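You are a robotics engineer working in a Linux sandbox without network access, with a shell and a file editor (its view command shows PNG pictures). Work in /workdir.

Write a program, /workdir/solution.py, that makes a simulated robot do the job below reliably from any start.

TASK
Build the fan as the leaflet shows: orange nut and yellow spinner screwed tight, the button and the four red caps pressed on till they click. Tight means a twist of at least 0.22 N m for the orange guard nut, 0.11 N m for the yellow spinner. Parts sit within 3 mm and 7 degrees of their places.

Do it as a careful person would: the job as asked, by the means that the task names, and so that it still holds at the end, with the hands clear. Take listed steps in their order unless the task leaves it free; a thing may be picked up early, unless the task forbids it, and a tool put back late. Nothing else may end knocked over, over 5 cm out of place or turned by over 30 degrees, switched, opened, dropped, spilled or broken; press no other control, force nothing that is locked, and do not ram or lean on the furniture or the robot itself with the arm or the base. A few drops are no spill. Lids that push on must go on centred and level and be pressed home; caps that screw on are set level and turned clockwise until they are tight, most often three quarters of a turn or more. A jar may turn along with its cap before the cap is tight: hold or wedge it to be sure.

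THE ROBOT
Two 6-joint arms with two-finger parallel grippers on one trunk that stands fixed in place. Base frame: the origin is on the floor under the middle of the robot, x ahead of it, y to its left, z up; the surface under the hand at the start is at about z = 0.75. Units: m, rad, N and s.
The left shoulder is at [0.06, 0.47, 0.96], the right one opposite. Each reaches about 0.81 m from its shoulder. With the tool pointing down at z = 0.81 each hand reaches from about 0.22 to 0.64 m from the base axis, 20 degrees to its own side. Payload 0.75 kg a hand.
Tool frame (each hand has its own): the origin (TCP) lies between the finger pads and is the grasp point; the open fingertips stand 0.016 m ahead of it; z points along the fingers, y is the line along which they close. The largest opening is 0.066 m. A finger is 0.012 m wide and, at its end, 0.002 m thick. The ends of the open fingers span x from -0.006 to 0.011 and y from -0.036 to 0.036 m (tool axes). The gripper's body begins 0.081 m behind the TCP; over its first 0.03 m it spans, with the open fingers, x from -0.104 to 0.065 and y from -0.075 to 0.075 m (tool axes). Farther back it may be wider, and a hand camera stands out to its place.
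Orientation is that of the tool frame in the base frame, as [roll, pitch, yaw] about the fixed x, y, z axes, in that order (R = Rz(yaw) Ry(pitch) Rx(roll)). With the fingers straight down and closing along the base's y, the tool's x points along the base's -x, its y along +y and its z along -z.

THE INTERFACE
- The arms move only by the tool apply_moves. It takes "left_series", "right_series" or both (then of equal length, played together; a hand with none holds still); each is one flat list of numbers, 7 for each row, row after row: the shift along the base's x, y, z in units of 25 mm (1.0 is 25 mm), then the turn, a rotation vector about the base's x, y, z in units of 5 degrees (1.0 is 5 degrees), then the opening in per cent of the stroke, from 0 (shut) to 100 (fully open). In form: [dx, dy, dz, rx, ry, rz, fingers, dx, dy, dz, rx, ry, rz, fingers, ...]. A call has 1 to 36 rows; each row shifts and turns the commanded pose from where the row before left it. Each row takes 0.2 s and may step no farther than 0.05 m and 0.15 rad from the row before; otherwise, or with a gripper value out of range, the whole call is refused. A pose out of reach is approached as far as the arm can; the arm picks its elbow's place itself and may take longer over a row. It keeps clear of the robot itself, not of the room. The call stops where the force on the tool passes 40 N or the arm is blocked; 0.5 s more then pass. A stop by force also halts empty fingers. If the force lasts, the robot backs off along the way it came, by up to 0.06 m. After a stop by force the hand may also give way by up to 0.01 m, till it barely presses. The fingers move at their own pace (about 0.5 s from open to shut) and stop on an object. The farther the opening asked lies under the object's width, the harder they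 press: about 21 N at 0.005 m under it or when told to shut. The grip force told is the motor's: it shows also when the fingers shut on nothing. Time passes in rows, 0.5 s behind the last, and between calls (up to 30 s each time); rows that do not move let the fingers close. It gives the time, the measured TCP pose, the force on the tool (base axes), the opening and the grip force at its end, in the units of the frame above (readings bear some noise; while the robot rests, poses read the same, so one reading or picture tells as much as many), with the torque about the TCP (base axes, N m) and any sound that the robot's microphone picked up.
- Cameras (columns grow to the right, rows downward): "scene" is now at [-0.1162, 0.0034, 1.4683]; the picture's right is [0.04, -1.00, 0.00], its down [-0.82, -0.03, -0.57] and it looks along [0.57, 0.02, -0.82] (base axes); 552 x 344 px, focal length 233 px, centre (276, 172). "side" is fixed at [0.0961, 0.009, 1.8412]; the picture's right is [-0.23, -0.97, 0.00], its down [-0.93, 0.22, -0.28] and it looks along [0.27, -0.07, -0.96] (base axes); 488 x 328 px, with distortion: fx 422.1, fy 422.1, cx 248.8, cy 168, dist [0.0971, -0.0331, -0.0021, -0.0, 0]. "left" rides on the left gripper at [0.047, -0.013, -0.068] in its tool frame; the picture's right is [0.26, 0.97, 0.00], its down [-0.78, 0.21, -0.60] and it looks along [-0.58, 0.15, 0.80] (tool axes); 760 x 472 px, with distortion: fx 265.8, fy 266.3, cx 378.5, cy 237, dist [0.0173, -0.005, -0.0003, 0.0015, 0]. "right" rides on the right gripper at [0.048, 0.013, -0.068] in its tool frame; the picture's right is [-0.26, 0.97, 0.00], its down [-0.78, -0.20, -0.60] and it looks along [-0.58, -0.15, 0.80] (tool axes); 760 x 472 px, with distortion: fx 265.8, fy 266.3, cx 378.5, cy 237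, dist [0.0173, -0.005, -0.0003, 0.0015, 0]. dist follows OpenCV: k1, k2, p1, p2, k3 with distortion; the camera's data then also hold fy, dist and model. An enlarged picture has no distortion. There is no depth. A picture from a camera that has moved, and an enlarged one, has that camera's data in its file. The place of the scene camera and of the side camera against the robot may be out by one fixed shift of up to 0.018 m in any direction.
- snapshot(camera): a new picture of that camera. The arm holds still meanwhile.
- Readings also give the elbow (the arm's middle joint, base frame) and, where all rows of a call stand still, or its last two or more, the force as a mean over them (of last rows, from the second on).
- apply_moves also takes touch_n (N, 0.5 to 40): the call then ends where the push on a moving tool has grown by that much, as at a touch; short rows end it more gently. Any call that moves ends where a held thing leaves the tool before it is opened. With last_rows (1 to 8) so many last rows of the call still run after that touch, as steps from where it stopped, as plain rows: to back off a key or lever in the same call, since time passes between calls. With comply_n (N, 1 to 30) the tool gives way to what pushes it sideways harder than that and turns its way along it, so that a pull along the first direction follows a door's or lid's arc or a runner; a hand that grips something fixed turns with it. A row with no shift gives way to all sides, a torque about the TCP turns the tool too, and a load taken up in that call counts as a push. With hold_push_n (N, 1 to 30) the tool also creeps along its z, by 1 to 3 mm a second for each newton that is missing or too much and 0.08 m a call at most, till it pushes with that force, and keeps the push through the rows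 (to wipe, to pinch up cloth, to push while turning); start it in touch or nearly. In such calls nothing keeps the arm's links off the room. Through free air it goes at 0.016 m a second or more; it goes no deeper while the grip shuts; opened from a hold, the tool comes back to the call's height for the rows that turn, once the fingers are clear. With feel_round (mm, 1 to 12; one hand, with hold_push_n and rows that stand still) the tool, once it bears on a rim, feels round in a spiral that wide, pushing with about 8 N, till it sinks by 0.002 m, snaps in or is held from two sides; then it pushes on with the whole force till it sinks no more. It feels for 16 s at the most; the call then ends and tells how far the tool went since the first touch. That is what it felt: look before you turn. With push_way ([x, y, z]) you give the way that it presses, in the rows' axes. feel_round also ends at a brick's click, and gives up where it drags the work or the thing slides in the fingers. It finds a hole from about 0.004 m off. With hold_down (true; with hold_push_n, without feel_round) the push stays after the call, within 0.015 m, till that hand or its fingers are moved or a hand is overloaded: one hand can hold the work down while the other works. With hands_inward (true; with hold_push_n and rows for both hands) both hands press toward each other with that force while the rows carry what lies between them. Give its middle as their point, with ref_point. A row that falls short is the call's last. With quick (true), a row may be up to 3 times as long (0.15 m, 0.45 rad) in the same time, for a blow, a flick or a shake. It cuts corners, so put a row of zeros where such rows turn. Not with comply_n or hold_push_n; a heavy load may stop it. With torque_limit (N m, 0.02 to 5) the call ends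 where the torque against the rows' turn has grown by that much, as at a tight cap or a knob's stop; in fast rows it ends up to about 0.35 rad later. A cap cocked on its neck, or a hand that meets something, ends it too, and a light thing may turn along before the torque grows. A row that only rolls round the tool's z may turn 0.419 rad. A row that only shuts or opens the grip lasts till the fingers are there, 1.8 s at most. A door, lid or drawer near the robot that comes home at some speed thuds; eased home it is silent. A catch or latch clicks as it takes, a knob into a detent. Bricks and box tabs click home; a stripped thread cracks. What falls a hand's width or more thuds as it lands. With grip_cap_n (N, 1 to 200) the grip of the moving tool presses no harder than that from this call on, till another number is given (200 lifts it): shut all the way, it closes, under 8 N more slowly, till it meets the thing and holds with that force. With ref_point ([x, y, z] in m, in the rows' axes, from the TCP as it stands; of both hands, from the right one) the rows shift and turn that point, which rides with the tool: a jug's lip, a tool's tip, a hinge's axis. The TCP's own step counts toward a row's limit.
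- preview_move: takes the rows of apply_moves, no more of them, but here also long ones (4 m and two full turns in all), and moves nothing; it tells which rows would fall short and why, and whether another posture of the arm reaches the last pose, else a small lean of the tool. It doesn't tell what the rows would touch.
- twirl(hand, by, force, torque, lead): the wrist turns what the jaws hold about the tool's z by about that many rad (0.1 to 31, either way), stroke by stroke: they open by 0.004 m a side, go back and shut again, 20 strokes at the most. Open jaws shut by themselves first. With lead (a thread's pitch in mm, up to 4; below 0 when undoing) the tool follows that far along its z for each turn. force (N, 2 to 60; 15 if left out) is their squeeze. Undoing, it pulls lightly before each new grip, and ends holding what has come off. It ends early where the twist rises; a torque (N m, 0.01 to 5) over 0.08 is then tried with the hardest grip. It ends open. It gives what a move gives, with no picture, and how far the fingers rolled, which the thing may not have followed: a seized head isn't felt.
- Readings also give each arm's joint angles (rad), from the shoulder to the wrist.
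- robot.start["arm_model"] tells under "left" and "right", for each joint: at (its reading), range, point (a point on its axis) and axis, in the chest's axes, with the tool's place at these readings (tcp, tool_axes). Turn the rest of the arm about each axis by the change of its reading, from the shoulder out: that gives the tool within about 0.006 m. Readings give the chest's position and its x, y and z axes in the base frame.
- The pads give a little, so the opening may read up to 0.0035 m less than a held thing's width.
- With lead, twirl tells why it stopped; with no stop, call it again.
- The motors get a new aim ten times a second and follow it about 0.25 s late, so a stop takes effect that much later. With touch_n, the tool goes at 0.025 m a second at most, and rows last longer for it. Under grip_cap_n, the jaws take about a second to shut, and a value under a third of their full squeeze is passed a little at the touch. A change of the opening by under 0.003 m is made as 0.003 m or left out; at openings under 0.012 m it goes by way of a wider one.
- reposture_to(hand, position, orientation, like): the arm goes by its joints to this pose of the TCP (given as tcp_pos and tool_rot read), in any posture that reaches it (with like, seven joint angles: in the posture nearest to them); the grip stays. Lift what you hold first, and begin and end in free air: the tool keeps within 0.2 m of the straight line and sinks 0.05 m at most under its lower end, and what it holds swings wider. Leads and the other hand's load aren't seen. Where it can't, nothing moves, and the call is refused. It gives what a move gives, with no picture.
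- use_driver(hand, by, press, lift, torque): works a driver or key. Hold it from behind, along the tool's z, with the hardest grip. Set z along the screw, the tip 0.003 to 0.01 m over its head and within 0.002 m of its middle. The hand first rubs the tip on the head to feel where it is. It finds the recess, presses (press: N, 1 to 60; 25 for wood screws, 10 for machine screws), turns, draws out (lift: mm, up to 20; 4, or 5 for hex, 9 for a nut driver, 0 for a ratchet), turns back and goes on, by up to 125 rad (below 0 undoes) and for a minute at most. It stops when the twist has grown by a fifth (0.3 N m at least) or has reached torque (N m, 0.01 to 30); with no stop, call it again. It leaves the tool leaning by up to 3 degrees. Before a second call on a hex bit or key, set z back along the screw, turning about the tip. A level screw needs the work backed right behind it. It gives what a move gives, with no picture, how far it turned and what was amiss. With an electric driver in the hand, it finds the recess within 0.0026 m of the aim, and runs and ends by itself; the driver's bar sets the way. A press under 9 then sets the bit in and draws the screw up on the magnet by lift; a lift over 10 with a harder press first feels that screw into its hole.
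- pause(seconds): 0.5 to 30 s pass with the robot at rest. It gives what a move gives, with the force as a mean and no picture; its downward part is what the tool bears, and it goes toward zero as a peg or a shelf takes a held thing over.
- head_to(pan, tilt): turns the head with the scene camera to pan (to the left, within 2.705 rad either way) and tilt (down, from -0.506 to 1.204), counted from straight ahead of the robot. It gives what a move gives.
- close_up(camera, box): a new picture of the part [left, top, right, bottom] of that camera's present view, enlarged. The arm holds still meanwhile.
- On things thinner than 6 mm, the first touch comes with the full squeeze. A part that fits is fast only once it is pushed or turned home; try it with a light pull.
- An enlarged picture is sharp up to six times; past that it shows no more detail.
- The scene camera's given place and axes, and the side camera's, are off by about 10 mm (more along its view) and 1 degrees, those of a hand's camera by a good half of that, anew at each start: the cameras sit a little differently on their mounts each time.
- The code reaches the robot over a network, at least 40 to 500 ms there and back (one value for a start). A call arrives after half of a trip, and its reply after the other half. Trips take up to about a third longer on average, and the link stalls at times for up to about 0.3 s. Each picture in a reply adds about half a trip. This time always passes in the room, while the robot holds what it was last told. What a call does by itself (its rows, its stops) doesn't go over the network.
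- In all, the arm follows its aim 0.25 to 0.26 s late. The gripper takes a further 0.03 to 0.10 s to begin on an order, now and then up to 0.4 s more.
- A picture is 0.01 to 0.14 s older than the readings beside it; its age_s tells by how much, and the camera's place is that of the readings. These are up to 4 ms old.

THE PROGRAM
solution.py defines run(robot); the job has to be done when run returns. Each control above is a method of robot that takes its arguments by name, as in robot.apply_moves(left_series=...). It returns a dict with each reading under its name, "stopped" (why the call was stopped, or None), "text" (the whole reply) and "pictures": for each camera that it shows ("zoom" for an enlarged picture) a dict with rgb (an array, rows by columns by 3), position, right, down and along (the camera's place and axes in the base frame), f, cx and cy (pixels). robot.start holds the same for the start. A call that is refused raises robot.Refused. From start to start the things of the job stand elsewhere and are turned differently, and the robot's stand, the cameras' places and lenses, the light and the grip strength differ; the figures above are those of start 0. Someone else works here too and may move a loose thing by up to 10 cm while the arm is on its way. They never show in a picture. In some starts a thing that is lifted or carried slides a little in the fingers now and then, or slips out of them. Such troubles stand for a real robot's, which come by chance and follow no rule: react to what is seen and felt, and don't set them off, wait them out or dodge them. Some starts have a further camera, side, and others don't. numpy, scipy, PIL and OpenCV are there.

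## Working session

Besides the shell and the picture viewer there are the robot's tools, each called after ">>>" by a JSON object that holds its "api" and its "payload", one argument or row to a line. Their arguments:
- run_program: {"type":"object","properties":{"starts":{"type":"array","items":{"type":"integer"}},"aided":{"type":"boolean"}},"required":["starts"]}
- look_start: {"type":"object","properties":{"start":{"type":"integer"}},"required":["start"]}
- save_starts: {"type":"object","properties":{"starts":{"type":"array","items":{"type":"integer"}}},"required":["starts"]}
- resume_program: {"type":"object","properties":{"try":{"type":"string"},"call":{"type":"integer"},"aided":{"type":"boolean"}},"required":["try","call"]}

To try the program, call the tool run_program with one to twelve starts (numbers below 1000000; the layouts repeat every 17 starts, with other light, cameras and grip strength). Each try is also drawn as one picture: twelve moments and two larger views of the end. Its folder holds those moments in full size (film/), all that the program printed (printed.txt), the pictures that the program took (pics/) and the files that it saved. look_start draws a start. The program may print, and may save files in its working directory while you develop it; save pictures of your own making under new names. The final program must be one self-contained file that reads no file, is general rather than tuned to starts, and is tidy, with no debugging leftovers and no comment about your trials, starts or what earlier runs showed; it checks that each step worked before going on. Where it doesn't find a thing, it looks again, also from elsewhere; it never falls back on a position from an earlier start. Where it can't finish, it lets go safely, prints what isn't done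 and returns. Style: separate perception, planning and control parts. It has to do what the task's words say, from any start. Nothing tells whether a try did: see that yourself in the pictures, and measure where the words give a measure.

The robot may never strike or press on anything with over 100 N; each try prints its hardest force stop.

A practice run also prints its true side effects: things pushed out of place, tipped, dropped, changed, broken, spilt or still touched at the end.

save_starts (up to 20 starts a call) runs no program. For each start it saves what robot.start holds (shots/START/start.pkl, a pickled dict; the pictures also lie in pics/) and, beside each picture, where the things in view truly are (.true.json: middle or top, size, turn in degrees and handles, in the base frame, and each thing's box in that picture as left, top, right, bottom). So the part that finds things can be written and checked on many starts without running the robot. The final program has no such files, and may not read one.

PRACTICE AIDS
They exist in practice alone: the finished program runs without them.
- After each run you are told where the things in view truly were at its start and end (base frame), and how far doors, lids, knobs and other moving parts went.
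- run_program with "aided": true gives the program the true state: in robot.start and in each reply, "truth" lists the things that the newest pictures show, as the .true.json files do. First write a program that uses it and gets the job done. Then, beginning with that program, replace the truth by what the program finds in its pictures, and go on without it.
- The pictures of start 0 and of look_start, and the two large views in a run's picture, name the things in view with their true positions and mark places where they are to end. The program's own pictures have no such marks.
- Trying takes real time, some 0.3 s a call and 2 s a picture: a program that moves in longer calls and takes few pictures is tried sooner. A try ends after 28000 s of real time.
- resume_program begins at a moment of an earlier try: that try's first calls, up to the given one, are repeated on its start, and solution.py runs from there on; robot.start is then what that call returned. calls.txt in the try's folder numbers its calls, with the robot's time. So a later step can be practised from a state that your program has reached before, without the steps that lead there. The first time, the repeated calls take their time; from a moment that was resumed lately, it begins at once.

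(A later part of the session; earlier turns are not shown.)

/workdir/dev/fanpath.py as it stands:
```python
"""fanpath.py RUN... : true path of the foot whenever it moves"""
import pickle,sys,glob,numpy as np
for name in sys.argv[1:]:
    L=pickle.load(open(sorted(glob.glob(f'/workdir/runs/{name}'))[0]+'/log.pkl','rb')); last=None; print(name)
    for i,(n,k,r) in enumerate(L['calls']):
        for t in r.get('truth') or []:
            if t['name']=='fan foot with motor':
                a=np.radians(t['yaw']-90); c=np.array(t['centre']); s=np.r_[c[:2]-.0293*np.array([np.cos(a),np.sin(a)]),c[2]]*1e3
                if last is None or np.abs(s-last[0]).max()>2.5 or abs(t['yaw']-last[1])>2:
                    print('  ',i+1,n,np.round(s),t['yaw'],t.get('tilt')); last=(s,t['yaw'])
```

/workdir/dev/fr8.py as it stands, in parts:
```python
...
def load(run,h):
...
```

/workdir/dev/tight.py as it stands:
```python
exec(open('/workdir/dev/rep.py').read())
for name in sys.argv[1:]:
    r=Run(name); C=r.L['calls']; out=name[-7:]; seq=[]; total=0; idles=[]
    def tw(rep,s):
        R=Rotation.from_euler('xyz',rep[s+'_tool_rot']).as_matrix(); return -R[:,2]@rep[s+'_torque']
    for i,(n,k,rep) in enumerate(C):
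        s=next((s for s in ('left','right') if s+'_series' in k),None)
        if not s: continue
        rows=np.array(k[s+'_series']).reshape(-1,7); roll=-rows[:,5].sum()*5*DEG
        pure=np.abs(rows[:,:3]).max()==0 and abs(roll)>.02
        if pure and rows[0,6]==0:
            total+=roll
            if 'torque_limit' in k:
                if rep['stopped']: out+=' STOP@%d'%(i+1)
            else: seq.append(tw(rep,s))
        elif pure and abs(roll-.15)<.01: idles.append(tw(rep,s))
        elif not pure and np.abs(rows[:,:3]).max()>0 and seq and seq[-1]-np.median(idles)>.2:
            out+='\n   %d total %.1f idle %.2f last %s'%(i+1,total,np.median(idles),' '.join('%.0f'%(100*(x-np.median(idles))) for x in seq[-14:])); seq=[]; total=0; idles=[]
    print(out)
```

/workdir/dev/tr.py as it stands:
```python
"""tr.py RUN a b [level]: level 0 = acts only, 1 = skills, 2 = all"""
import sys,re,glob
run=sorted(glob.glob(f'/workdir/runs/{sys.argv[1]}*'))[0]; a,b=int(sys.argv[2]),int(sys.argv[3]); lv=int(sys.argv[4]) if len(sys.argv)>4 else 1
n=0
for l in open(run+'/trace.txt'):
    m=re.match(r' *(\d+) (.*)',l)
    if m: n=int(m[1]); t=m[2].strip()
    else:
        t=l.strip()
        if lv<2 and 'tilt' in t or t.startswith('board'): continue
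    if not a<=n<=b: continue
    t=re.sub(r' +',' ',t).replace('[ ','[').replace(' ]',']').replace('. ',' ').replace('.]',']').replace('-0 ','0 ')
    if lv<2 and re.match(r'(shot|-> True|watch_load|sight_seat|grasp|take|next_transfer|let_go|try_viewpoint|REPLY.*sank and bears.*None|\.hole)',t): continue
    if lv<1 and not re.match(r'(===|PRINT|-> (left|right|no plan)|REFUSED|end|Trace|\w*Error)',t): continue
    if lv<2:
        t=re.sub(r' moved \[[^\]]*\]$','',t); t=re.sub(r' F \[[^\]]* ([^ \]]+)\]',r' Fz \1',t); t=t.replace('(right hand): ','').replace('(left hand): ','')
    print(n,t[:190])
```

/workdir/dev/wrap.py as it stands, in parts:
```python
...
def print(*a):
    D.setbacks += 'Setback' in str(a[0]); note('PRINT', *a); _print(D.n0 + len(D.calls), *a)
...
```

```bash
cd /workdir; grep -E "centre_over|screw_on|shut|plan_station|PRINT| cost " runs/071_start61/trace.txt | cut -c1-170 | head -70; python dev/fanpath.py 071_start61; python dev/tight.py 071_start61
```

```text
 366 screw_on nut
 366   centre_over right nut
 377   shut 46.6 moved [-0.6  0.6 -0. ]
 380   centre_over right nut [388.7 -67.7 876. ]
 395   shut 46.6 moved [ 0.9 -1.4 -0.2]
 400   shut 46.2 moved [ 4.7 -3.2  0.3]
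 405   shut 45.9 moved [ 0.1 -0.5  0. ]
 410   shut 46.2 moved [ 0.7 -0.8 -0.2]
 415   shut 46.2 moved [ 0.4 -1.  -0.3]
 420   shut 45.9 moved [ 0.6 -0.5  0.1]
 425   shut 46.2 moved [-0.6  0.6  0. ]
 504   centre_over right nut [388.2 -70.5 875.9]
 514   shut 46.6 moved [-0.1 -0.4  0.1]
 529   plan_station 
 529  -> left propeller [369.6 341.1 756.8] tilt 0.1 yaw 86.1 err [-3.4  1.1 -0.2] tilt 0 tilt 22 cost 0.8 step 3  (5s)
 529 take left propeller [369.6 341.1 756.8] tilt 0.1 yaw 86.1 err [-3.4  1.1 -0.2] tilt 0 tilt 22 cost 0.8 step 3
 529   grasp left propeller [369.6 341.1 756.8] tilt 0.1 yaw 86.1 err [-3.4  1.1 -0.2] tilt 0 tilt 22 cost 0.8 step 3
 539     shut 30.7 moved [-0.3  0.1 -0. ]
 561  -> right spinner [ 416.9 -222.6  756.2] tilt 0.1 yaw -14.8 err [-1.1  0.4 -1.3] tilt 0 tilt -22 cost 0.9 step 4  
 561 take right spinner [ 416.9 -222.6  756.2] tilt 0.1 yaw -14.8 err [-1.1  0.4 -1.3] tilt 0 tilt -22 cost 0.9 step 4
 561   grasp right spinner [ 416.9 -222.6  756.2] tilt 0.1 yaw -14.8 err [-1.1  0.4 -1.3] tilt 0 tilt -22 cost 0.9 step 4
 572     shut 25.9 moved [-0.3  0.7 -0.4]
 615 screw_on spinner
 615   centre_over right spinner
 628   shut 25.5 moved [-0.   0.2  0. ]
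 633   shut 25.5 moved [-0.2 -0.4  0.1]
 638   shut 25.9 moved [-0.2  0.8  0.2]
 643   shut 24.4 moved [-0.3 -1.   0. ]
 648   shut 25.9 moved [-0.2  0.  -0. ]
 653   shut 25.9 moved [ 0.1 -0.1 -0. ]
 658   shut 25.2 moved [ 0.2 -0.6  0. ]
 663   shut 25.9 moved [ 0.4 -0.4 -0. ]
 683  -> right front guard [ 606.4 -220.9  757. ] tilt 3.7 yaw 17.4 err [-2.1  2.1 -0. ] tilt 4 yaw -73.0 tilt 15 cost 1.0 step 5  
 683 take right front guard [ 606.4 -220.9  757. ] tilt 3.7 yaw 17.4 err [-2.1  2.1 -0. ] tilt 4 yaw -73.0 tilt 15 cost 1.0 step 5
 683   grasp right front guard [ 606.4 -220.9  757. ] tilt 3.7 yaw 17.4 err [-2.1  2.1 -0. ] tilt 4 yaw -73.0 tilt 15 cost 1.0 step 5
 694     shut 38.5 moved [-0.1 -0.1 -0.4]
 718  -> right cap [ 408.9 -281.6  757.3] tilt 0.2 yaw -0.0 err [-2.1  0.4  0.3] tilt 0 tilt 0 cost 0.0 step 6  
 718 take right cap [ 408.9 -281.6  757.3] tilt 0.2 yaw -0.0 err [-2.1  0.4  0.3] tilt 0 tilt 0 cost 0.0 step 6
 718   grasp right cap [ 408.9 -281.6  757.3] tilt 0.2 yaw -0.0 err [-2.1  0.4  0.3] tilt 0 tilt 0 cost 0.0 step 6
 728     shut 14.8 moved [ 0.2 -1.  -0.3]
 753  -> right cap [ 454.7 -244.1  757.3] tilt 0.3 yaw -16.9 err [-1.3  0.8  0.3] tilt 0 tilt -15 cost 0.5 step 7  
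 753 take right cap [ 454.7 -244.1  757.3] tilt 0.3 yaw -16.9 err [-1.3  0.8  0.3] tilt 0 tilt -15 cost 0.5 step 7
 753   grasp right cap [ 454.7 -244.1  757.3] tilt 0.3 yaw -16.9 err [-1.3  0.8  0.3] tilt 0 tilt -15 cost 0.5 step 7
 765     shut 14.8 moved [-0.6 -1.  -0.4]
 793  -> right cap [ 474.1 -204.9  757.8] tilt 0.3 yaw -15.2 err [-1.9  1.1  0.8] tilt 0 tilt -15 cost 0.7 step 8  
 793 take right cap [ 474.1 -204.9  757.8] tilt 0.3 yaw -15.2 err [-1.9  1.1  0.8] tilt 0 tilt -15 cost 0.7 step 8
 793   grasp right cap [ 474.1 -204.9  757.8] tilt 0.3 yaw -15.2 err [-1.9  1.1  0.8] tilt 0 tilt -15 cost 0.7 step 8
 804     shut 14.4 moved [-0.5 -0.2 -0.4]
 830  -> right cap [ 375.6 -244.2  757.5] tilt 0.5 yaw -15.3 err [-1.3  0.7  0.5] tilt 0 tilt -15 cost 0.9 step 9  
 830 take right cap [ 375.6 -244.2  757.5] tilt 0.5 yaw -15.3 err [-1.3  0.7  0.5] tilt 0 tilt -15 cost 0.9 step 9
 830   grasp right cap [ 375.6 -244.2  757.5] tilt 0.5 yaw -15.3 err [-1.3  0.7  0.5] tilt 0 tilt -15 cost 0.9 step 9
 843     shut 14.4 moved [-0.3  0.1  0. ]
 874 PRINT The fan is built.
071_start61
   1 snapshot [392. -66. 834.] -63.0 1
   14 apply_moves [391. -71. 836.] -67.0 1
   32 apply_moves [392. -76. 835.] -90.0 2
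   36 apply_moves [395. -73. 835.] -87.0 2
   37 apply_moves [391. -71. 834.] -108.0 1
   42 apply_moves [390. -70. 835.] -125.0 1
   47 apply_moves [390. -71. 835.] -135.0 1
   57 apply_moves [387. -68. 836.] -136.0 1
   503 apply_moves [385. -69. 835.] -135.0 2
start61
   160 total 41.7 idle 0.07 last 13 8 13 13 17 16 16 19 18 23 28 31 36 38
   314 total 37.7 idle 0.09 last 3 1 1 1 3 -1 4 7 16 18 17 20 19 25
```

```bash
cd /workdir; for r in 069_start62 069_start67 069_start70; do echo == $r; grep -E " cost |plan_station|PRINT" runs/$r/trace.txt | grep -v "take\|grasp\|drag " | cut -c1-170 | tail -22; done
```

```text
== 069_start62
  63   plan_station 
  63  -> right cap [372.3 -54.5 757.1] tilt 0.1 yaw -0.0 err [-4.7 -0.6  0.1] tilt 0 tilt 0 cost 0.3 to [ 460. -245.  757.]  (69s)
  95  -> right spinner [287.  -13.3 757.2] tilt 0.1 yaw 0.0 err [-5.  -0.3 -0.3] tilt 0 tilt -8 cost 0.5 to [ 380. -325.  757.]  
 123  -> left foot [521.8 -12.1 756.9] tilt 0.2 yaw 88.4 err [-4.7 -0.7 -0.1] tilt 0 tilt 28 cost 1.4 to [353.  -75.5 757. ]  
 148  -> right foot [445.5 -38.2 755.8] tilt 0.3 yaw 87.3 err [-5.5  0.2 -1.2] tilt 0 tilt 8 cost 0.2 to [353.  -75.5 757. ]  
 175  -> right button [ 276.2 -171.6  750.3] tilt 0.0 yaw 0.0 err [-4.8 -0.6 -4.2] tilt 28 tilt 8 cost 0.8 step 0  
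 181  -> right button [ 280.2 -172.   755.6] tilt 28.8 yaw 1.0 err [-4.9 -1.   0. ] tilt 28 tilt -15 cost 1.4 step 0  
 218  -> left rear guard [496.8 309.6 757. ] tilt 0.0 yaw -0.1 err [-3.2 -0.4 -0.6] tilt 0 yaw -90.0 tilt 8 cost 0.2 step 1  
 261  -> right nut [ 512.6 -182.4  756.6] tilt 0.7 yaw 0.0 err [-4.3 -1.4 -0.4] tilt 0 tilt 0 cost 0.0 step 2  
 396   plan_station 
 396  -> left propeller [366.3 164.7 757.2] tilt 0.1 yaw -2.1 err [-3.7 -0.2  0.2] tilt 0 tilt 22 cost 1.0 step 3  (7s)
 413 PRINT Setback: the left arm stopped: stopped in row 4 (left hand): the held thing left the tool; the commanded pose is now the measured one.
 419  -> left propeller [366.  158.  757.2] tilt 0.1 yaw 2.3 err [-4.  -0.   0.2] tilt 0 tilt -22 cost 1.1 step 3  
 449  -> right spinner [ 378.5 -326.   756.5] tilt 0.2 yaw -44.6 err [-6.5 -1.  -1. ] tilt 0 tilt -8 cost 0.1 step 4  
 616  -> right front guard [ 547.6 -361.8  756. ] tilt 3.5 yaw 24.1 err [-6.4 -2.1 -0. ] tilt 4 yaw 114.0 tilt 0 cost 0.7 step 5  
 652  -> right cap [ 460.2 -245.2  757.6] tilt 0.4 yaw -14.4 err [-5.8 -2.2  0.6] tilt 0 tilt -8 cost 0.2 step 6  
 697  -> right cap [ 295.1 -316.6  757.2] tilt 0.0 yaw 0.0 err [-5.9 -1.6  0.2] tilt 0 tilt -8 cost 0.2 step 7  
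 733  -> right cap [ 389.6 -236.8  757.2] tilt 0.1 yaw -0.0 err [-5.4 -1.8  0.2] tilt 0 tilt -28 cost 1.6 step 8  
 770  -> right cap [ 299.5 -223.6  757.2] tilt 0.2 yaw 0.0 err [-5.5 -1.6  0.2] tilt 0 tilt -22 cost 5.4 step 9  
 815 PRINT The fan is built.
== 069_start67
  63  -> left button [327.  -15.2 757.2] tilt 0.0 yaw 0.0 err [-1.  -1.2 -0.3] tilt 0 tilt 15 cost 0.2 step 0  (87s)
 103  -> left cap [312.1  26.7 757.1] tilt 0.1 yaw 0.0 err [-0.9 -1.3  0.1] tilt 0 tilt 0 cost 0.2 to [505. 150. 757.]  
 139  -> right spinner [ 349.3 -154.4  757.2] tilt 0.1 yaw -0.0 err [-0.7 -1.4 -0.3] tilt 0 tilt 0 cost 0.3 to [ 405. -210.  757.]  (4s)
 172  -> right nut [ 602.6 -139.   755.3] tilt 18.8 yaw 0.2 err [-2.1 -1.8 -1. ] tilt 15 tilt 38 cost 2.8 to [ 525. -150.  757.]  
 201  -> left foot [484.2   9.7 757.3] tilt 0.4 yaw -179.9 err [-0.8 -1.1  0.5] tilt 0 tilt 22 cost 0.6 to [372.5 -35.3 757. ]  
 230  -> left rear guard [499.6 309.6 756.9] tilt 0.1 yaw 0.1 err [-0.4 -0.4 -0.7] tilt 0 yaw -90.0 tilt 0 cost 0.0 step 1  
 267  -> right nut [ 525.2 -148.6  757. ] tilt 0.1 yaw -29.7 err [ 0.2 -1.6  0. ] tilt 0 tilt 0 cost 0.2 step 2  
 403   plan_station 
 403  -> left propeller [369.7 164.  756.5] tilt 0.1 yaw -1.8 err [-0.4 -1.  -0.5] tilt 0 tilt 15 cost 0.4 step 3  (7s)
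 441  -> right spinner [ 405.2 -210.2  756.4] tilt 0.2 yaw -14.6 err [-1.8 -1.2 -1.1] tilt 0 tilt -8 cost 0.2 step 4  
 452 PRINT Setback: the fingers shut to 0 mm on the spinner.
 464  -> right cap [ 375.5 -273.5  757.2] tilt 0.1 yaw -0.0 err [-0.5 -1.5  0.2] tilt 0 tilt -8 cost 0.2 to [ 360. -355.  757.]  
 493  -> right spinner [ 354.4 -139.1  757.2] tilt 0.1 yaw 0.0 err [-0.7 -1.1 -0.3] tilt 0 tilt -42 cost 17.0 step 4  
 507 PRINT Setback: the right hand finds no free way.
 536  -> right spinner [ 358.9 -255.5  756.4] tilt 0.1 yaw 120.8 err [-2.1 -1.5 -1.1] tilt 0 tilt 0 cost 0.1 step 4  
 657   plan_station 
 657  -> right front guard [ 538.3 -328.1  758. ] tilt 0.2 yaw 82.5 err [-0.7 -1.1  1. ] tilt 0 yaw -7.0 tilt 0 cost 0.7 step 5  (7s)
 694  -> right cap [ 360.8 -355.8  757.6] tilt 0.6 yaw -14.3 err [-1.2 -0.9  0.6] tilt 0 tilt -8 cost 0.2 step 6  
 731  -> right cap [ 385.6 -426.8  750.4] tilt 0.0 yaw 0.0 err [-1.4 -0.8  0.4] tilt 0 tilt -8 cost 0.1 step 7  
 769  -> left cap [505.3 150.6 758.1] tilt 0.2 yaw 31.6 err [-0.7 -0.4  1.1] tilt 0 tilt -22 cost 1.6 step 8  
 807  -> right cap [ 305.3 -221.5  757.1] tilt 0.3 yaw -0.0 err [-0.7 -1.6  0.1] tilt 0 tilt 0 cost 0.7 step 9  
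 851 PRINT The fan is built.
== 069_start70
  66  -> left button [ 326.5 -119.7  755.4] tilt 24.0 yaw 159.6 err [-4.9  1.6  1.2] tilt 24 tilt 22 cost 1.5 step 0  (99s)
 108  -> right cap [ 417.4 -144.2  757.2] tilt 0.0 yaw -0.0 err [-4.6 -0.2  0.2] tilt 0 tilt 0 cost 2.2 to [ 450. -195.  757.]  (3s)
 139  -> left cap [363.1  51.2 757.2] tilt 0.1 yaw 0.0 err [-4.9  0.2  0.2] tilt 0 tilt 0 cost 0.5 to [550. 305. 757.]  
 170  -> left spinner [446.1 -18.8 757.4] tilt 0.1 yaw 0.0 err [-4.9  0.2 -0.1] tilt 0 tilt 15 cost 1.5 to [610. 265. 757.]  (3s)
 206  -> left nut [549.5 -14.8 756.6] tilt 0.7 yaw -0.0 err [-4.4  0.2 -0.4] tilt 0 tilt 33 cost 4.4 to [390. 505. 757.]  
 238  -> left foot [530.7 161.  758.2] tilt 0.3 yaw -180.0 err [-3.4 -0.5  1.3] tilt 0 tilt 22 cost 0.7 to [403.  -61.4 757. ]  
 269 PRINT Setback: the fan is not where it was.
 274  -> left foot [410.1  60.6 757.1] tilt 0.2 yaw -148.9 err [-3.6 -0.5  0.2] tilt 0 tilt 22 cost 0.5 to [403.  -61.4 757. ]  
 304  -> left rear guard [545.3 461.5 756.5] tilt 0.2 yaw 0.1 err [-4.7  1.5 -1.1] tilt 0 yaw -90.0 tilt 15 cost 0.4 step 1  
 346  -> left nut [391.2 507.  755.7] tilt 0.1 yaw -59.2 err [-4.7  0.  -1.2] tilt 0 tilt -22 cost 1.1 step 2  
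 485   plan_station 
 485  -> left propeller [415.3 316.1 757.1] tilt 0.1 yaw -1.9 err [-4.6  1.1  0.1] tilt 0 tilt 28 cost 1.1 step 3  (4s)
 524  -> left spinner [608.9 265.2 757.4] tilt 0.1 yaw 29.8 err [-5.1  1.2 -0.1] tilt 0 tilt 22 cost 1.0 step 4  
 693  -> right front guard [ 568.1 -183.1  757. ] tilt 0.2 yaw 72.3 err [-4.8 -0.1 -0. ] tilt 0 yaw 72.0 tilt 8 cost 0.9 step 5  
 705 PRINT Setback: the right hand finds no free way.
 729  -> right front guard [ 587.1 -294.5  753.8] tilt 2.6 yaw 29.6 err [-4.8  0.2 -1.2] tilt 3 yaw 30.0 tilt 0 cost 0.8 step 5  
 766   plan_station 
 766  -> right cap [ 423.5 -237.5  757.2] tilt 0.0 yaw -0.0 err [-4.5 -0.5  0.2] tilt 0 tilt -8 cost 0.3 step 6  
 808  -> right cap [ 349.3 -255.3  750.3] tilt 0.0 yaw 0.0 err [-4.7 -0.3  0.3] tilt 0 tilt -8 cost 0.8 step 7  
 857  -> left cap [552.  306.1 758.3] tilt 0.4 yaw 44.1 err [-5.   1.1  1.3] tilt 0 tilt 22 cost 0.9 step 8  
 903  -> right cap [ 450.7 -196.7  757.1] tilt 0.1 yaw -0.0 err [-4.3  0.4  0.1] tilt 0 tilt 33 cost 2.0 step 9  
 943 PRINT The fan is built.
```

```bash
cd /workdir; python dev/tr.py 069_start62 768 816 2 | cut -c1-200 | tail -32; python - <<'EOF'
import pickle
L=pickle.load(open('/workdir/runs/069_start62/log.pkl','rb'))
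for i,(n,k,r) in list(enumerate(L['calls']))[795:]:
    c=[[round(x*1e3) for x in t['centre']] for t in r.get('truth') or [] if t['name']=='red guard cap']
    if c: print(i+1,n,c)
EOF
```

```text
789  0.43/117 cap [441.1 -38.7 939.1] tilt 6.0 yaw -61.8 err [-2.6 0.7 -1] tilt 1 moved [-2.4 -0.6 -3.7 -5.7 13.4 -2.2]
789 -> held [1.2 -1.4 25.3] [13.5 4.8 -55.5] o 14.6
789 ->
789  0.68/57 group [354.4 -90.3 852.9] tilt 0.3 yaw 75.1 moved [1.1 -0.6 0.9 0.3 0.2 0]
789  0.68/50 group [354.7 -89.9 852.9] tilt 0.4 yaw 104.3 moved [0.3 0.4 0 0 0.1 -0.3]
790 insert cap [0 0 0]
794 creep left -0.8 miss [0.9 -0.3 0.8] turn [0.3 -0.1 -0] F [10.5 13.6 0.9]
794 sight_seat cap
794 watch_load
796 shot 98 right 2
796  0.68/168 cap [439.3 -42.1 919.9] tilt 3.7 yaw -73.8 err [-3.2 0.1 -0.2] tilt 9 moved [-1 -0.6 0.5 -0.6 3.4 1.2]
796  0.84/201 cap [439 -42.6 920.6] tilt 6.9 yaw -74.3 err [-3.1 0 0.6] tilt 9 moved [-1.2 -1.1 1.3 -4 5.2 0.6]
796  0.86/207 cap [435.1 -43.2 922.1] tilt 22.1 yaw -76.9 err [-4.7 -0.2 1.5] tilt 9 moved [-0.6 0.5 2.2 1.6 2.6 -1.1]
796  0.85/205 cap [438.9 -42.5 920.2] tilt 6.6 yaw -73.7 err [-3.3 0.1 0.2] tilt 9 moved [-5.7 -3.3 -0.3 -12.7 22.8 -0.7]
796 -> held [-0.1 -0.8 23.7] [19.7 3.5 -53.7] o 14.6
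796 ->
796  0.67/60 group [354.2 -90.6 853.3] tilt 0.1 yaw 75.2 moved [-0.1 -0.3 1.3 0.1 0 0.1]
796  0.69/61 group [354.2 -90.6 853.3] tilt 0.1 yaw 75.3 moved [0 0 0 0 0 -2]
807 creep left -0.2 miss [0.6 0 0.2] turn [-0.6 0.5 0.1] F [0.1 -1.5 2.5]
808 REPLY 2 (right hand): it sank and bears again, or is held from two sides; snap
808 push 10 0.4 {'feel_round': 4.0} moved [2.7 1.5 -11.7 0.5 -1.1 0.1] F [0.7 1.2 2.8] ['[0.0009, -0.0002, -0.0012]']
808 -> True
808 let_go right 0.0420
812 === act 28 cpu 128 wall 1349
812 height_on_seat cap
814 shot 99 right 2
814  0.81/273 group [354.5 -90.7 853.2] tilt 0.5 yaw 75.5 moved [0.3 -0.2 1.2 0.4 0.2 0.3]
814  0.97/280 cap [439.7 -40.9 901.4] tilt 0.3 yaw 31.4 err [-4.3 -0.9 2.4] tilt 0 moved [-0.3 -0.2 3.3 -0.3 -0.5 0.8]
814 -> 0.0023
814 recover
815 PRINT The fan is built.
815 end cpu 128 wall 1354
796 close_up [[308, -5, 908], [443, -42, 929], [273, -140, 908]]
797 apply_moves [[308, -5, 908], [444, -42, 939], [273, -140, 908]]
798 apply_moves [[308, -5, 908], [444, -40, 938], [273, -140, 908]]
799 apply_moves [[308, -5, 908], [444, -42, 933], [273, -140, 908]]
800 apply_moves [[308, -5, 908], [444, -43, 931], [273, -140, 908]]
801 apply_moves [[308, -5, 908], [444, -42, 929], [273, -140, 908]]
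802 apply_moves [[308, -5, 908], [444, -41, 929], [273, -140, 908]]
803 apply_moves [[308, -5, 908], [443, -41, 927], [273, -140, 908]]
804 apply_moves [[308, -5, 908], [443, -42, 925], [273, -140, 908]]
805 apply_moves [[308, -5, 908], [443, -42, 922], [273, -140, 908]]
806 apply_moves [[308, -5, 908], [443, -42, 920], [273, -140, 908]]
807 apply_moves [[308, -5, 908], [443, -41, 919], [273, -140, 908]]
808 apply_moves [[311, -5, 910], [446, -40, 907], [275, -140, 910]]
809 reposture_to [[310, -5, 909], [446, -40, 907], [275, -140, 910]]
810 apply_moves [[308, -5, 908], [444, -40, 908], [273, -140, 908]]
811 apply_moves [[308, -5, 908], [444, -40, 908], [273, -140, 908]]
812 apply_moves [[308, -5, 908], [444, -40, 908], [273, -140, 908]]
813 snapshot [[308, -5, 908], [444, -40, 908], [273, -140, 908]]
814 close_up [[308, -5, 908], [444, -40, 908], [273, -140, 908]]
815 apply_moves [[308, -5, 908], [444, -40, 908], [273, -140, 908]]
```

```bash
cd /workdir; python dev/tr.py 069_start67 485 540 2 | cut -c1-200; python dev/tr.py 069_start70 690 730 2 | cut -c1-200
```

```text
486 creep left -0.0 miss [0.2 1 0] turn [0.1 -0.5 -0.1] F [-1.5 -0.3 3.3]
487 push 2 {} moved [0.2 -0.1 -2.5 0 0 -0] F [0.2 0.2 5] []
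487 let_go right 0.0420
493 shot 69 right 2
493 .s 1.00/256 cap [360.8 -355.8 757.6] tilt 0.6 yaw 0.0 err [-1.2 -0.9 0.6] tilt 0
493 .hole 0.03
493 === act 17 cpu 143 wall 1061
493 next_transfer
493 -> right spinner [354.4 -139.1 757.2] tilt 0.1 yaw 0.0 err [-0.7 -1.1 -0.3] tilt 0 tilt -42 cost 17.0 step 4
493 take right spinner [354.4 -139.1 757.2] tilt 0.1 yaw 0.0 err [-0.7 -1.1 -0.3] tilt 0 tilt -42 cost 17.0 step 4
493 grasp right spinner [354.4 -139.1 757.2] tilt 0.1 yaw 0.0 err [-0.7 -1.1 -0.3] tilt 0 tilt -42 cost 17.0 step 4
496 shot 70 right 2
496 .s 0.90/310 spinner [354.7 -139.5 756.5] tilt 0.2 yaw -0.0 err [-0.3 -1.5 -1] tilt 0
496  0.88/299 spinner [354.4 -139 755] tilt 0.9 yaw -1.2 err [-0.5 -0.9 -2.5] tilt 0 moved [0 0.1 -2.2 -0.2 0.9 -1.2]
496 .hole 0.01
502 creep left 0.0 miss [0.2 0 0] turn [-0.3 -0.3 -0] F [-4.8 -4.6 5.3]
503 shut 26.2 moved [-0.4 0.4 -0.6]
503 -> True
505 watch_load
507 shot 71 right 2
507  0.70/283 spinner [352 -139.5 841.9] tilt 2.4 yaw 1.1 err [-1.1 -1 -3.6] tilt 0 moved [-0.3 0.2 -2.5 -2.1 -1 0.7]
507  0.72/313 spinner [349.1 -138.4 839] tilt 7.4 yaw -5.7 err [-2.6 -0.5 -6.6] tilt 0 moved [-3.2 1.3 -5.4 0.8 6.8 -6.1]
507  0.79/316 spinner [351.8 -139.4 839.8] tilt 6.1 yaw 2.7 err [-2 -0.6 -5.8] tilt 0 moved [-0.5 5 -4.9 16.1 -4.5 2.7]
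507  0.70/303 spinner [350.4 -135 840.2] tilt 15.0 yaw 1.1 err [-2.5 0.3 -5.7] tilt 0 moved [-1.8 0.1 -5.5 -4.8 -0.6 0.8]
507 -> held [-5.9 -0.2 24.1] [40.1 -1.2 -40.9] o 26.2
507 -> True
507 bring_home spinner
507 PRINT Setback: the right hand finds no free way.
507 recover
510 === act 18 cpu 146 wall 1077
510 put_back
510 set_down [360 -255 757.9] [0 -12 20]
512 watch_load
514 shot 72 right 2
514  0.69/287 spinner [359.9 -254.9 792.5] tilt 4.3 yaw 120.9 err [-1.5 -1.5 -2.1] tilt 5 moved [-0.3 -0.1 0.6 -0.6 2.5 0.6]
514  0.70/291 spinner [359.8 -254.8 792.7] tilt 4.2 yaw 118.8 err [-1.5 -1.5 -1.8] tilt 5 moved [-0.3 0 0.8 -0.4 2.9 -1.5]
514  0.68/285 spinner [360.2 -254.9 791.1] tilt 8.8 yaw 121.7 err [-1.8 -2.1 -3.5] tilt 5 moved [-4.8 -2.9 -1.5 -7.7 16.3 1.5]
514  0.64/265 spinner [357.6 -256.8 792.4] tilt 8.7 yaw 118.2 err [-2.2 -1.7 -2.2] tilt 5 moved [2.2 0.8 -0.7 -0.5 -6.4 -1.7]
514 -> held [-5.3 -0.1 23.9] [38.2 -2 -42.6] o 26.2
521 creep left -2.4 miss [0.8 0.4 2.4] turn [0.2 -0.6 0.1] F [-8.8 -6.6 2.8]
522 push 2 {} moved [-0.2 -0.3 -3.6 -0.2 0.2 0.1] F [-9.5 -6.9 6] []
522 let_go right 0.0530
528 shot 73 right 2
528 .s 0.83/290 spinner [358.9 -255.5 756.4] tilt 0.1 yaw 0.0 err [-2.1 -1.5 -1.1] tilt 0
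528  0.78/267 spinner [358.5 -256.1 753] tilt 4.6 yaw 121.4 err [-3.1 -2.7 -4.6] tilt 0 moved [-0.4 -0.2 -4 3.2 -3.2 0.5]
528 .hole 0.03
528 === act 19 cpu 148 wall 1096
528 survey
533 shot 74 scene 4
533  0.61/489 front guard [538.8 -328.4 757.9] tilt 0.2 yaw 82.6 err [-0.3 -1.4 0.9] tilt 0 yaw -7.0 moved [0.4 -0.3 -0.1 0 -0.1 0.1]
533  1.00/73 cap [305.4 -221.4 757.1] tilt 0.8 yaw -0.1 err [-0.6 -1.6 0.1] tilt 0 moved [0.2 0.1 0.1 0.5 0.1 -0.1]
533  1.00/42 cap [385.6 -426.8 750.5] tilt 0.1 yaw 0.0 err [-1.4 -0.8 0.5] tilt 0 moved [0.1 0 0.1 -0.1 -0.1 0]
533  1.00/65 cap [505.1 150.4 757.8] tilt 0.1 yaw 31.6 err [-0.9 -0.6 0.8] tilt 0 moved [-0.2 -0.2 -0.3 -0.1 -0.1 -0]
533  1.00/42 cap [361.3 -355.9 758] tilt 0.8 yaw -14.3 err [-0.7 -1 1] tilt 0 moved [0.6 -0.1 0.4 0.2 -0.2 -0]
533  0.90/95 spinner [360.2 -255.4 757.2] tilt 0.5 yaw 120.9 err [-0.8 -1.4 -0.3] tilt 0 moved [1.2 0.1 0.8 0.3 0.2 0.1]
533  0.85/724 rear guard [362.3 -43.1 852.2] tilt 1.1 yaw -172.0 err [-1.2 -1.1 0.6] tilt 1 yaw -82.0 moved [-0.6 0.4 0.2 0.1 -1.1 0.3]
533 ->
533 foot [364.2 -42.9 757.2] tilt 1.1 yaw -172.0 err [-1.4 -2.1 0.6] tilt 1
533 button [264.1 -56.9 777.5] tilt 1.8 yaw -170.9 err [-2.1 -1 0] tilt 1
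533 rear guard [362.3 -43.1 852.2] tilt 1.1 yaw -172.0 err [-1.2 -1.1 0.6] tilt 1 yaw -82.0
533 nut [362.5 -43.5 855.1] tilt 1.6 yaw -175.3 err [-1.7 -1.4 0.1] tilt 1
533 propeller [362 -42.8 874.3] tilt 1.1 yaw 48.2 err [-1.3 -0.8 0.3] tilt 1
533 front guard [538.3 -328.1 758] tilt 0.2 yaw 82.5 err [-0.7 -1.1 1] tilt 0 yaw -7.0
533 cap [305.3 -221.5 757.1] tilt 0.3 yaw -0.0 err [-0.7 -1.6 0.1] tilt 0
533 cap [385.6 -426.8 750.4] tilt 0.0 yaw 0.0 err [-1.4 -0.8 0.4] tilt 0
533 cap [505.3 150.6 758.1] tilt 0.2 yaw 31.6 err [-0.7 -0.4 1.1] tilt 0
533 cap [360.8 -355.8 757.6] tilt 0.6 yaw -14.3 err [-1.2 -0.9 0.6] tilt 0
533 spinner [358.9 -255.5 756.4] tilt 0.1 yaw 120.8 err [-2.1 -1.5 -1.1] tilt 0
533 height_on_seat propeller
536 shot 75 left 2
536  0.83/494 rear guard [363 -42.2 851.2] tilt 1.1 yaw -172.0 err [-0.5 -0.3 -0.4] tilt 1 yaw -82.0 moved [0.7 0.8 -0.8 0.2 -1.1 0]
536  0.84/480 propeller [362.8 -42 873.9] tilt 1.3 yaw 48.0 err [-0.5 -0.1 -0.1] tilt 1 moved [0.2 0.3 0.5 0 -0.2 -0.2]
536 -> 0.0007
536 === act 20 cpu 149 wall 1104
536 next_transfer
536 -> right spinner [358.9 -255.5 756.4] tilt 0.1 yaw 120.8 err [-2.1 -1.5 -1.1] tilt 0 tilt 0 cost 0.1 step 4
536 take right spinner [358.9 -255.5 756.4] tilt 0.1 yaw 120.8 err [-2.1 -1.5 -1.1] tilt 0 tilt 0 cost 0.1 step 4
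536 grasp right spinner [358.9 -255.5 756.4] tilt 0.1 yaw 120.8 err [-2.1 -1.5 -1.1] tilt 0 tilt 0 cost 0.1 step 4
540 shot 76 right 2
540 .s 0.90/318 spinner [359.1 -255.4 756.3] tilt 0.3 yaw 0.0 err [-1.9 -1.4 -1.2] tilt 0
540 .hole 0.02
691 === act 18 cpu 149 wall 1470
691 height_on_seat spinner
693 shot 79 right 2
693  0.95/398 rear guard [403.3 -70.4 851.7] tilt 0.7 yaw -160.7 err [-4 -0.5 0.1] tilt 1 yaw 109.0 moved [1.6 -2.5 -0.3 0.2 -0.7 -4.4]
693  0.74/195 spinner [402.5 -70.7 901.3] tilt 1.3 yaw -163.6 err [-3.5 -0.9 -1.2] tilt 1 moved [-0.1 -0.1 -6.7 1.1 0.7 1.7]
693 -> -0.0003
693 === act 19 cpu 149 wall 1473
693 next_transfer
693 -> right front guard [568.1 -183.1 757] tilt 0.2 yaw 72.3 err [-4.8 -0.1 -0] tilt 0 yaw 72.0 tilt 8 cost 0.9 step 5
693 take right front guard [568.1 -183.1 757] tilt 0.2 yaw 72.3 err [-4.8 -0.1 -0] tilt 0 yaw 72.0 tilt 8 cost 0.9 step 5
693 grasp right front guard [568.1 -183.1 757] tilt 0.2 yaw 72.3 err [-4.8 -0.1 -0] tilt 0 yaw 72.0 tilt 8 cost 0.9 step 5
695 shot 80 right 1
695  0.61/248 front guard [567.6 -183.2 756.6] tilt 0.2 yaw 72.4 err [-5.3 -0.2 -0.4] tilt 0 yaw 72.0 moved [1.9 -0.1 -0.4 -0.1 0.1 0.1]
695  0.61/248 front guard [567.6 -183.2 756.6] tilt 0.2 yaw 72.4 err [-5.3 -0.2 -0.4] tilt 0 yaw 72.0 moved [-0.5 -0.1 -0.3 0 0 0.1]
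701 creep left 0.0 miss [0.5 -0.1 -0] turn [-0.2 0.3 0] F [2.3 0.8 3.2]
702 shut 38.5 moved [0 0 -0.3]
702 -> True
704 watch_load
705 shot 81 right 1
705  0.68/227 front guard [569.9 -180.9 848.3] tilt 0.4 yaw 72.4 err [-4.2 0.2 -0.7] tilt 1 yaw 72.0 moved [0.2 0.6 0 0.1 -0.1 0]
705  0.68/227 front guard [569.9 -180.9 848.3] tilt 0.4 yaw 72.4 err [-4.2 0.2 -0.7] tilt 1 yaw 72.0 moved [0.2 0.6 0 0.1 -0.1 0]
705  0.69/228 front guard [569.9 -180.9 848.3] tilt 0.4 yaw 72.4 err [-4.2 0.2 -0.7] tilt 1 yaw 72.0 moved [0.2 0.6 6 0.1 -0.1 0]
705  0.38/125 front guard [569.6 -181.3 846.4] tilt 1.6 yaw 72.4 err [-4 0.4 -2.6] tilt 1 yaw 72.0 moved [-0.1 0.2 10.1 -1.2 1.1 0]
705 -> held [10.3 0.2 61.5] [-8.2 -0.1 -56.7] o 38.5
705 -> True
705 bring_home front guard
705 PRINT Setback: the right hand finds no free way.
705 recover
708 === act 20 cpu 150 wall 1490
708 put_back
708 set_down [585 -295 757] [1.9 -0.5 62.6]
710 watch_load
711 shot 82 right 1
711  0.70/235 front guard [585 -294.7 792.7] tilt 0.3 yaw 30.1 err [-4.8 0.3 -1.3] tilt 0 yaw 30.0 moved [0 0 0 0 0 -0.1]
711  0.70/235 front guard [585 -294.7 792.7] tilt 0.3 yaw 30.1 err [-4.8 0.3 -1.3] tilt 0 yaw 30.0 moved [0 0 0 0 0 -0.1]
711  0.70/235 front guard [585 -294.7 792.7] tilt 0.3 yaw 30.1 err [-4.8 0.3 -1.3] tilt 0 yaw 30.0 moved [0 0 6 0 0 -0.1]
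711  0.70/234 front guard [585 -294.7 792.7] tilt 0.3 yaw 30.1 err [-4.8 0.3 -1.3] tilt 0 yaw 30.0 moved [0 0 12 0 0 -0.1]
711 -> held [10.3 0.1 61.5] [-8.2 -0.2 -56.7] o 38.5
716 creep left -1.5 miss [0.5 0.3 1.5] turn [0.2 -0.8 0.3] F [-12.5 -3.3 0.5]
717 push 2 {} moved [3.3 0.8 -3.5 0.3 -0.6 0.1] F [-1.7 0.1 4.5] []
717 let_go right 0.0660
722 shot 83 right 1
722  0.62/258 front guard [587.1 -294.5 753.8] tilt 2.6 yaw 29.6 err [-4.8 0.2 -1.2] tilt 3 yaw 30.0 moved [-1.5 -0.3 3.8 2.5 0.3 -0]
722  0.62/258 front guard [587.1 -294.5 753.8] tilt 2.6 yaw 29.6 err [-4.8 0.2 -1.2] tilt 3 yaw 30.0 moved [-1.5 -0.3 -3.2 2.5 0.3 -0]
722 === act 21 cpu 152 wall 1511
722 survey
727 shot 84 scene 4
727  1.00/42 cap [349.2 -255.3 750.4] tilt 0.0 yaw 0.0 err [-4.8 -0.3 0.4] tilt 0 moved [0 0 0 0 0 0]
727  1.00/41 cap [423.2 -237.6 757.2] tilt 0.1 yaw -0.0 err [-4.8 -0.6 0.2] tilt 0 moved [-0.2 -0.1 0 0.1 0 -0]
727  0.61/11 cap [450.3 -196.9 758] tilt 0.3 yaw 0.0 err [-4.7 0.1 1] tilt 0 moved [-0.1 -0.4 0 0.1 -0.1 0]
727  1.00/67 cap [551.4 305.2 757.5] tilt 0.3 yaw 44.1 err [-5.5 0.2 0.5] tilt 0 moved [-0.5 -0.9 -0.7 -0.2 -0.1 0.1]
727  0.55/302 front guard [587.3 -294.7 755] tilt 2.7 yaw 29.6 err [-4.6 -0.1 -0] tilt 3 yaw 30.0 moved [0.2 -0.2 1.2 0.2 -0.1 0]
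727  0.82/711 rear guard [402.1 -69.9 852.7] tilt 0.8 yaw -160.8 err [-5.2 0 1] tilt 1 yaw 109.0 moved [-1.2 0.5 0.7 0.2 -0.8 -0.1]
727 try_viewpoint right [373.8 -230.1 1000]
728 -> True
729 shot 85 right 1
729 .s 1.00/29 cap [450.7 -196.7 757.1] tilt 0.1 yaw -0.0 err [-4.3 0.4 0.1] tilt 0
729 ->
729 foot [403.4 -69.5 757.7] tilt 0.8 yaw -160.8 err [-4.3 -0.5 1.2] tilt 1
729 button [308.1 -103 778.1] tilt 1.3 yaw -160.8 err [-6 0.1 0.6] tilt 1
729 rear guard [402.1 -69.9 852.7] tilt 0.8 yaw -160.8 err [-5.2 0 1] tilt 1 yaw 109.0
729 nut [402.1 -70.2 855.2] tilt 1.3 yaw -161.5 err [-5.1 -0.1 0.3] tilt 1
729 propeller [401.8 -70.5 874.9] tilt 0.8 yaw -151.4 err [-4.4 0.5 0.9] tilt 1
729 spinner [401.3 -70.2 902.3] tilt 1.3 yaw -163.7 err [-4.7 -0.5 -0.2] tilt 1
729 cap [349.3 -255.3 750.3] tilt 0.0 yaw 0.0 err [-4.7 -0.3 0.3] tilt 0
729 cap [423.5 -237.5 757.2] tilt 0.0 yaw -0.0 err [-4.5 -0.5 0.2] tilt 0
729 cap [552 306.1 758.3] tilt 0.4 yaw 44.1 err [-5 1.1 1.3] tilt 0
729 front guard [587.1 -294.5 753.8] tilt 2.6 yaw 29.6 err [-4.8 0.2 -1.2] tilt 3 yaw 30.0
729 cap [450.7 -196.7 757.1] tilt 0.1 yaw -0.0 err [-4.3 0.4 0.1] tilt 0
729 next_transfer
729 -> right front guard [587.1 -294.5 753.8] tilt 2.6 yaw 29.6 err [-4.8 0.2 -1.2] tilt 3 yaw 30.0 tilt 0 cost 0.8 step 5
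729 take right front guard [587.1 -294.5 753.8] tilt 2.6 yaw 29.6 err [-4.8 0.2 -1.2] tilt 3 yaw 30.0 tilt 0 cost 0.8 step 5
729 grasp right front guard [587.1 -294.5 753.8] tilt 2.6 yaw 29.6 err [-4.8 0.2 -1.2] tilt 3 yaw 30.0 tilt 0 cost 0.8 step 5
```

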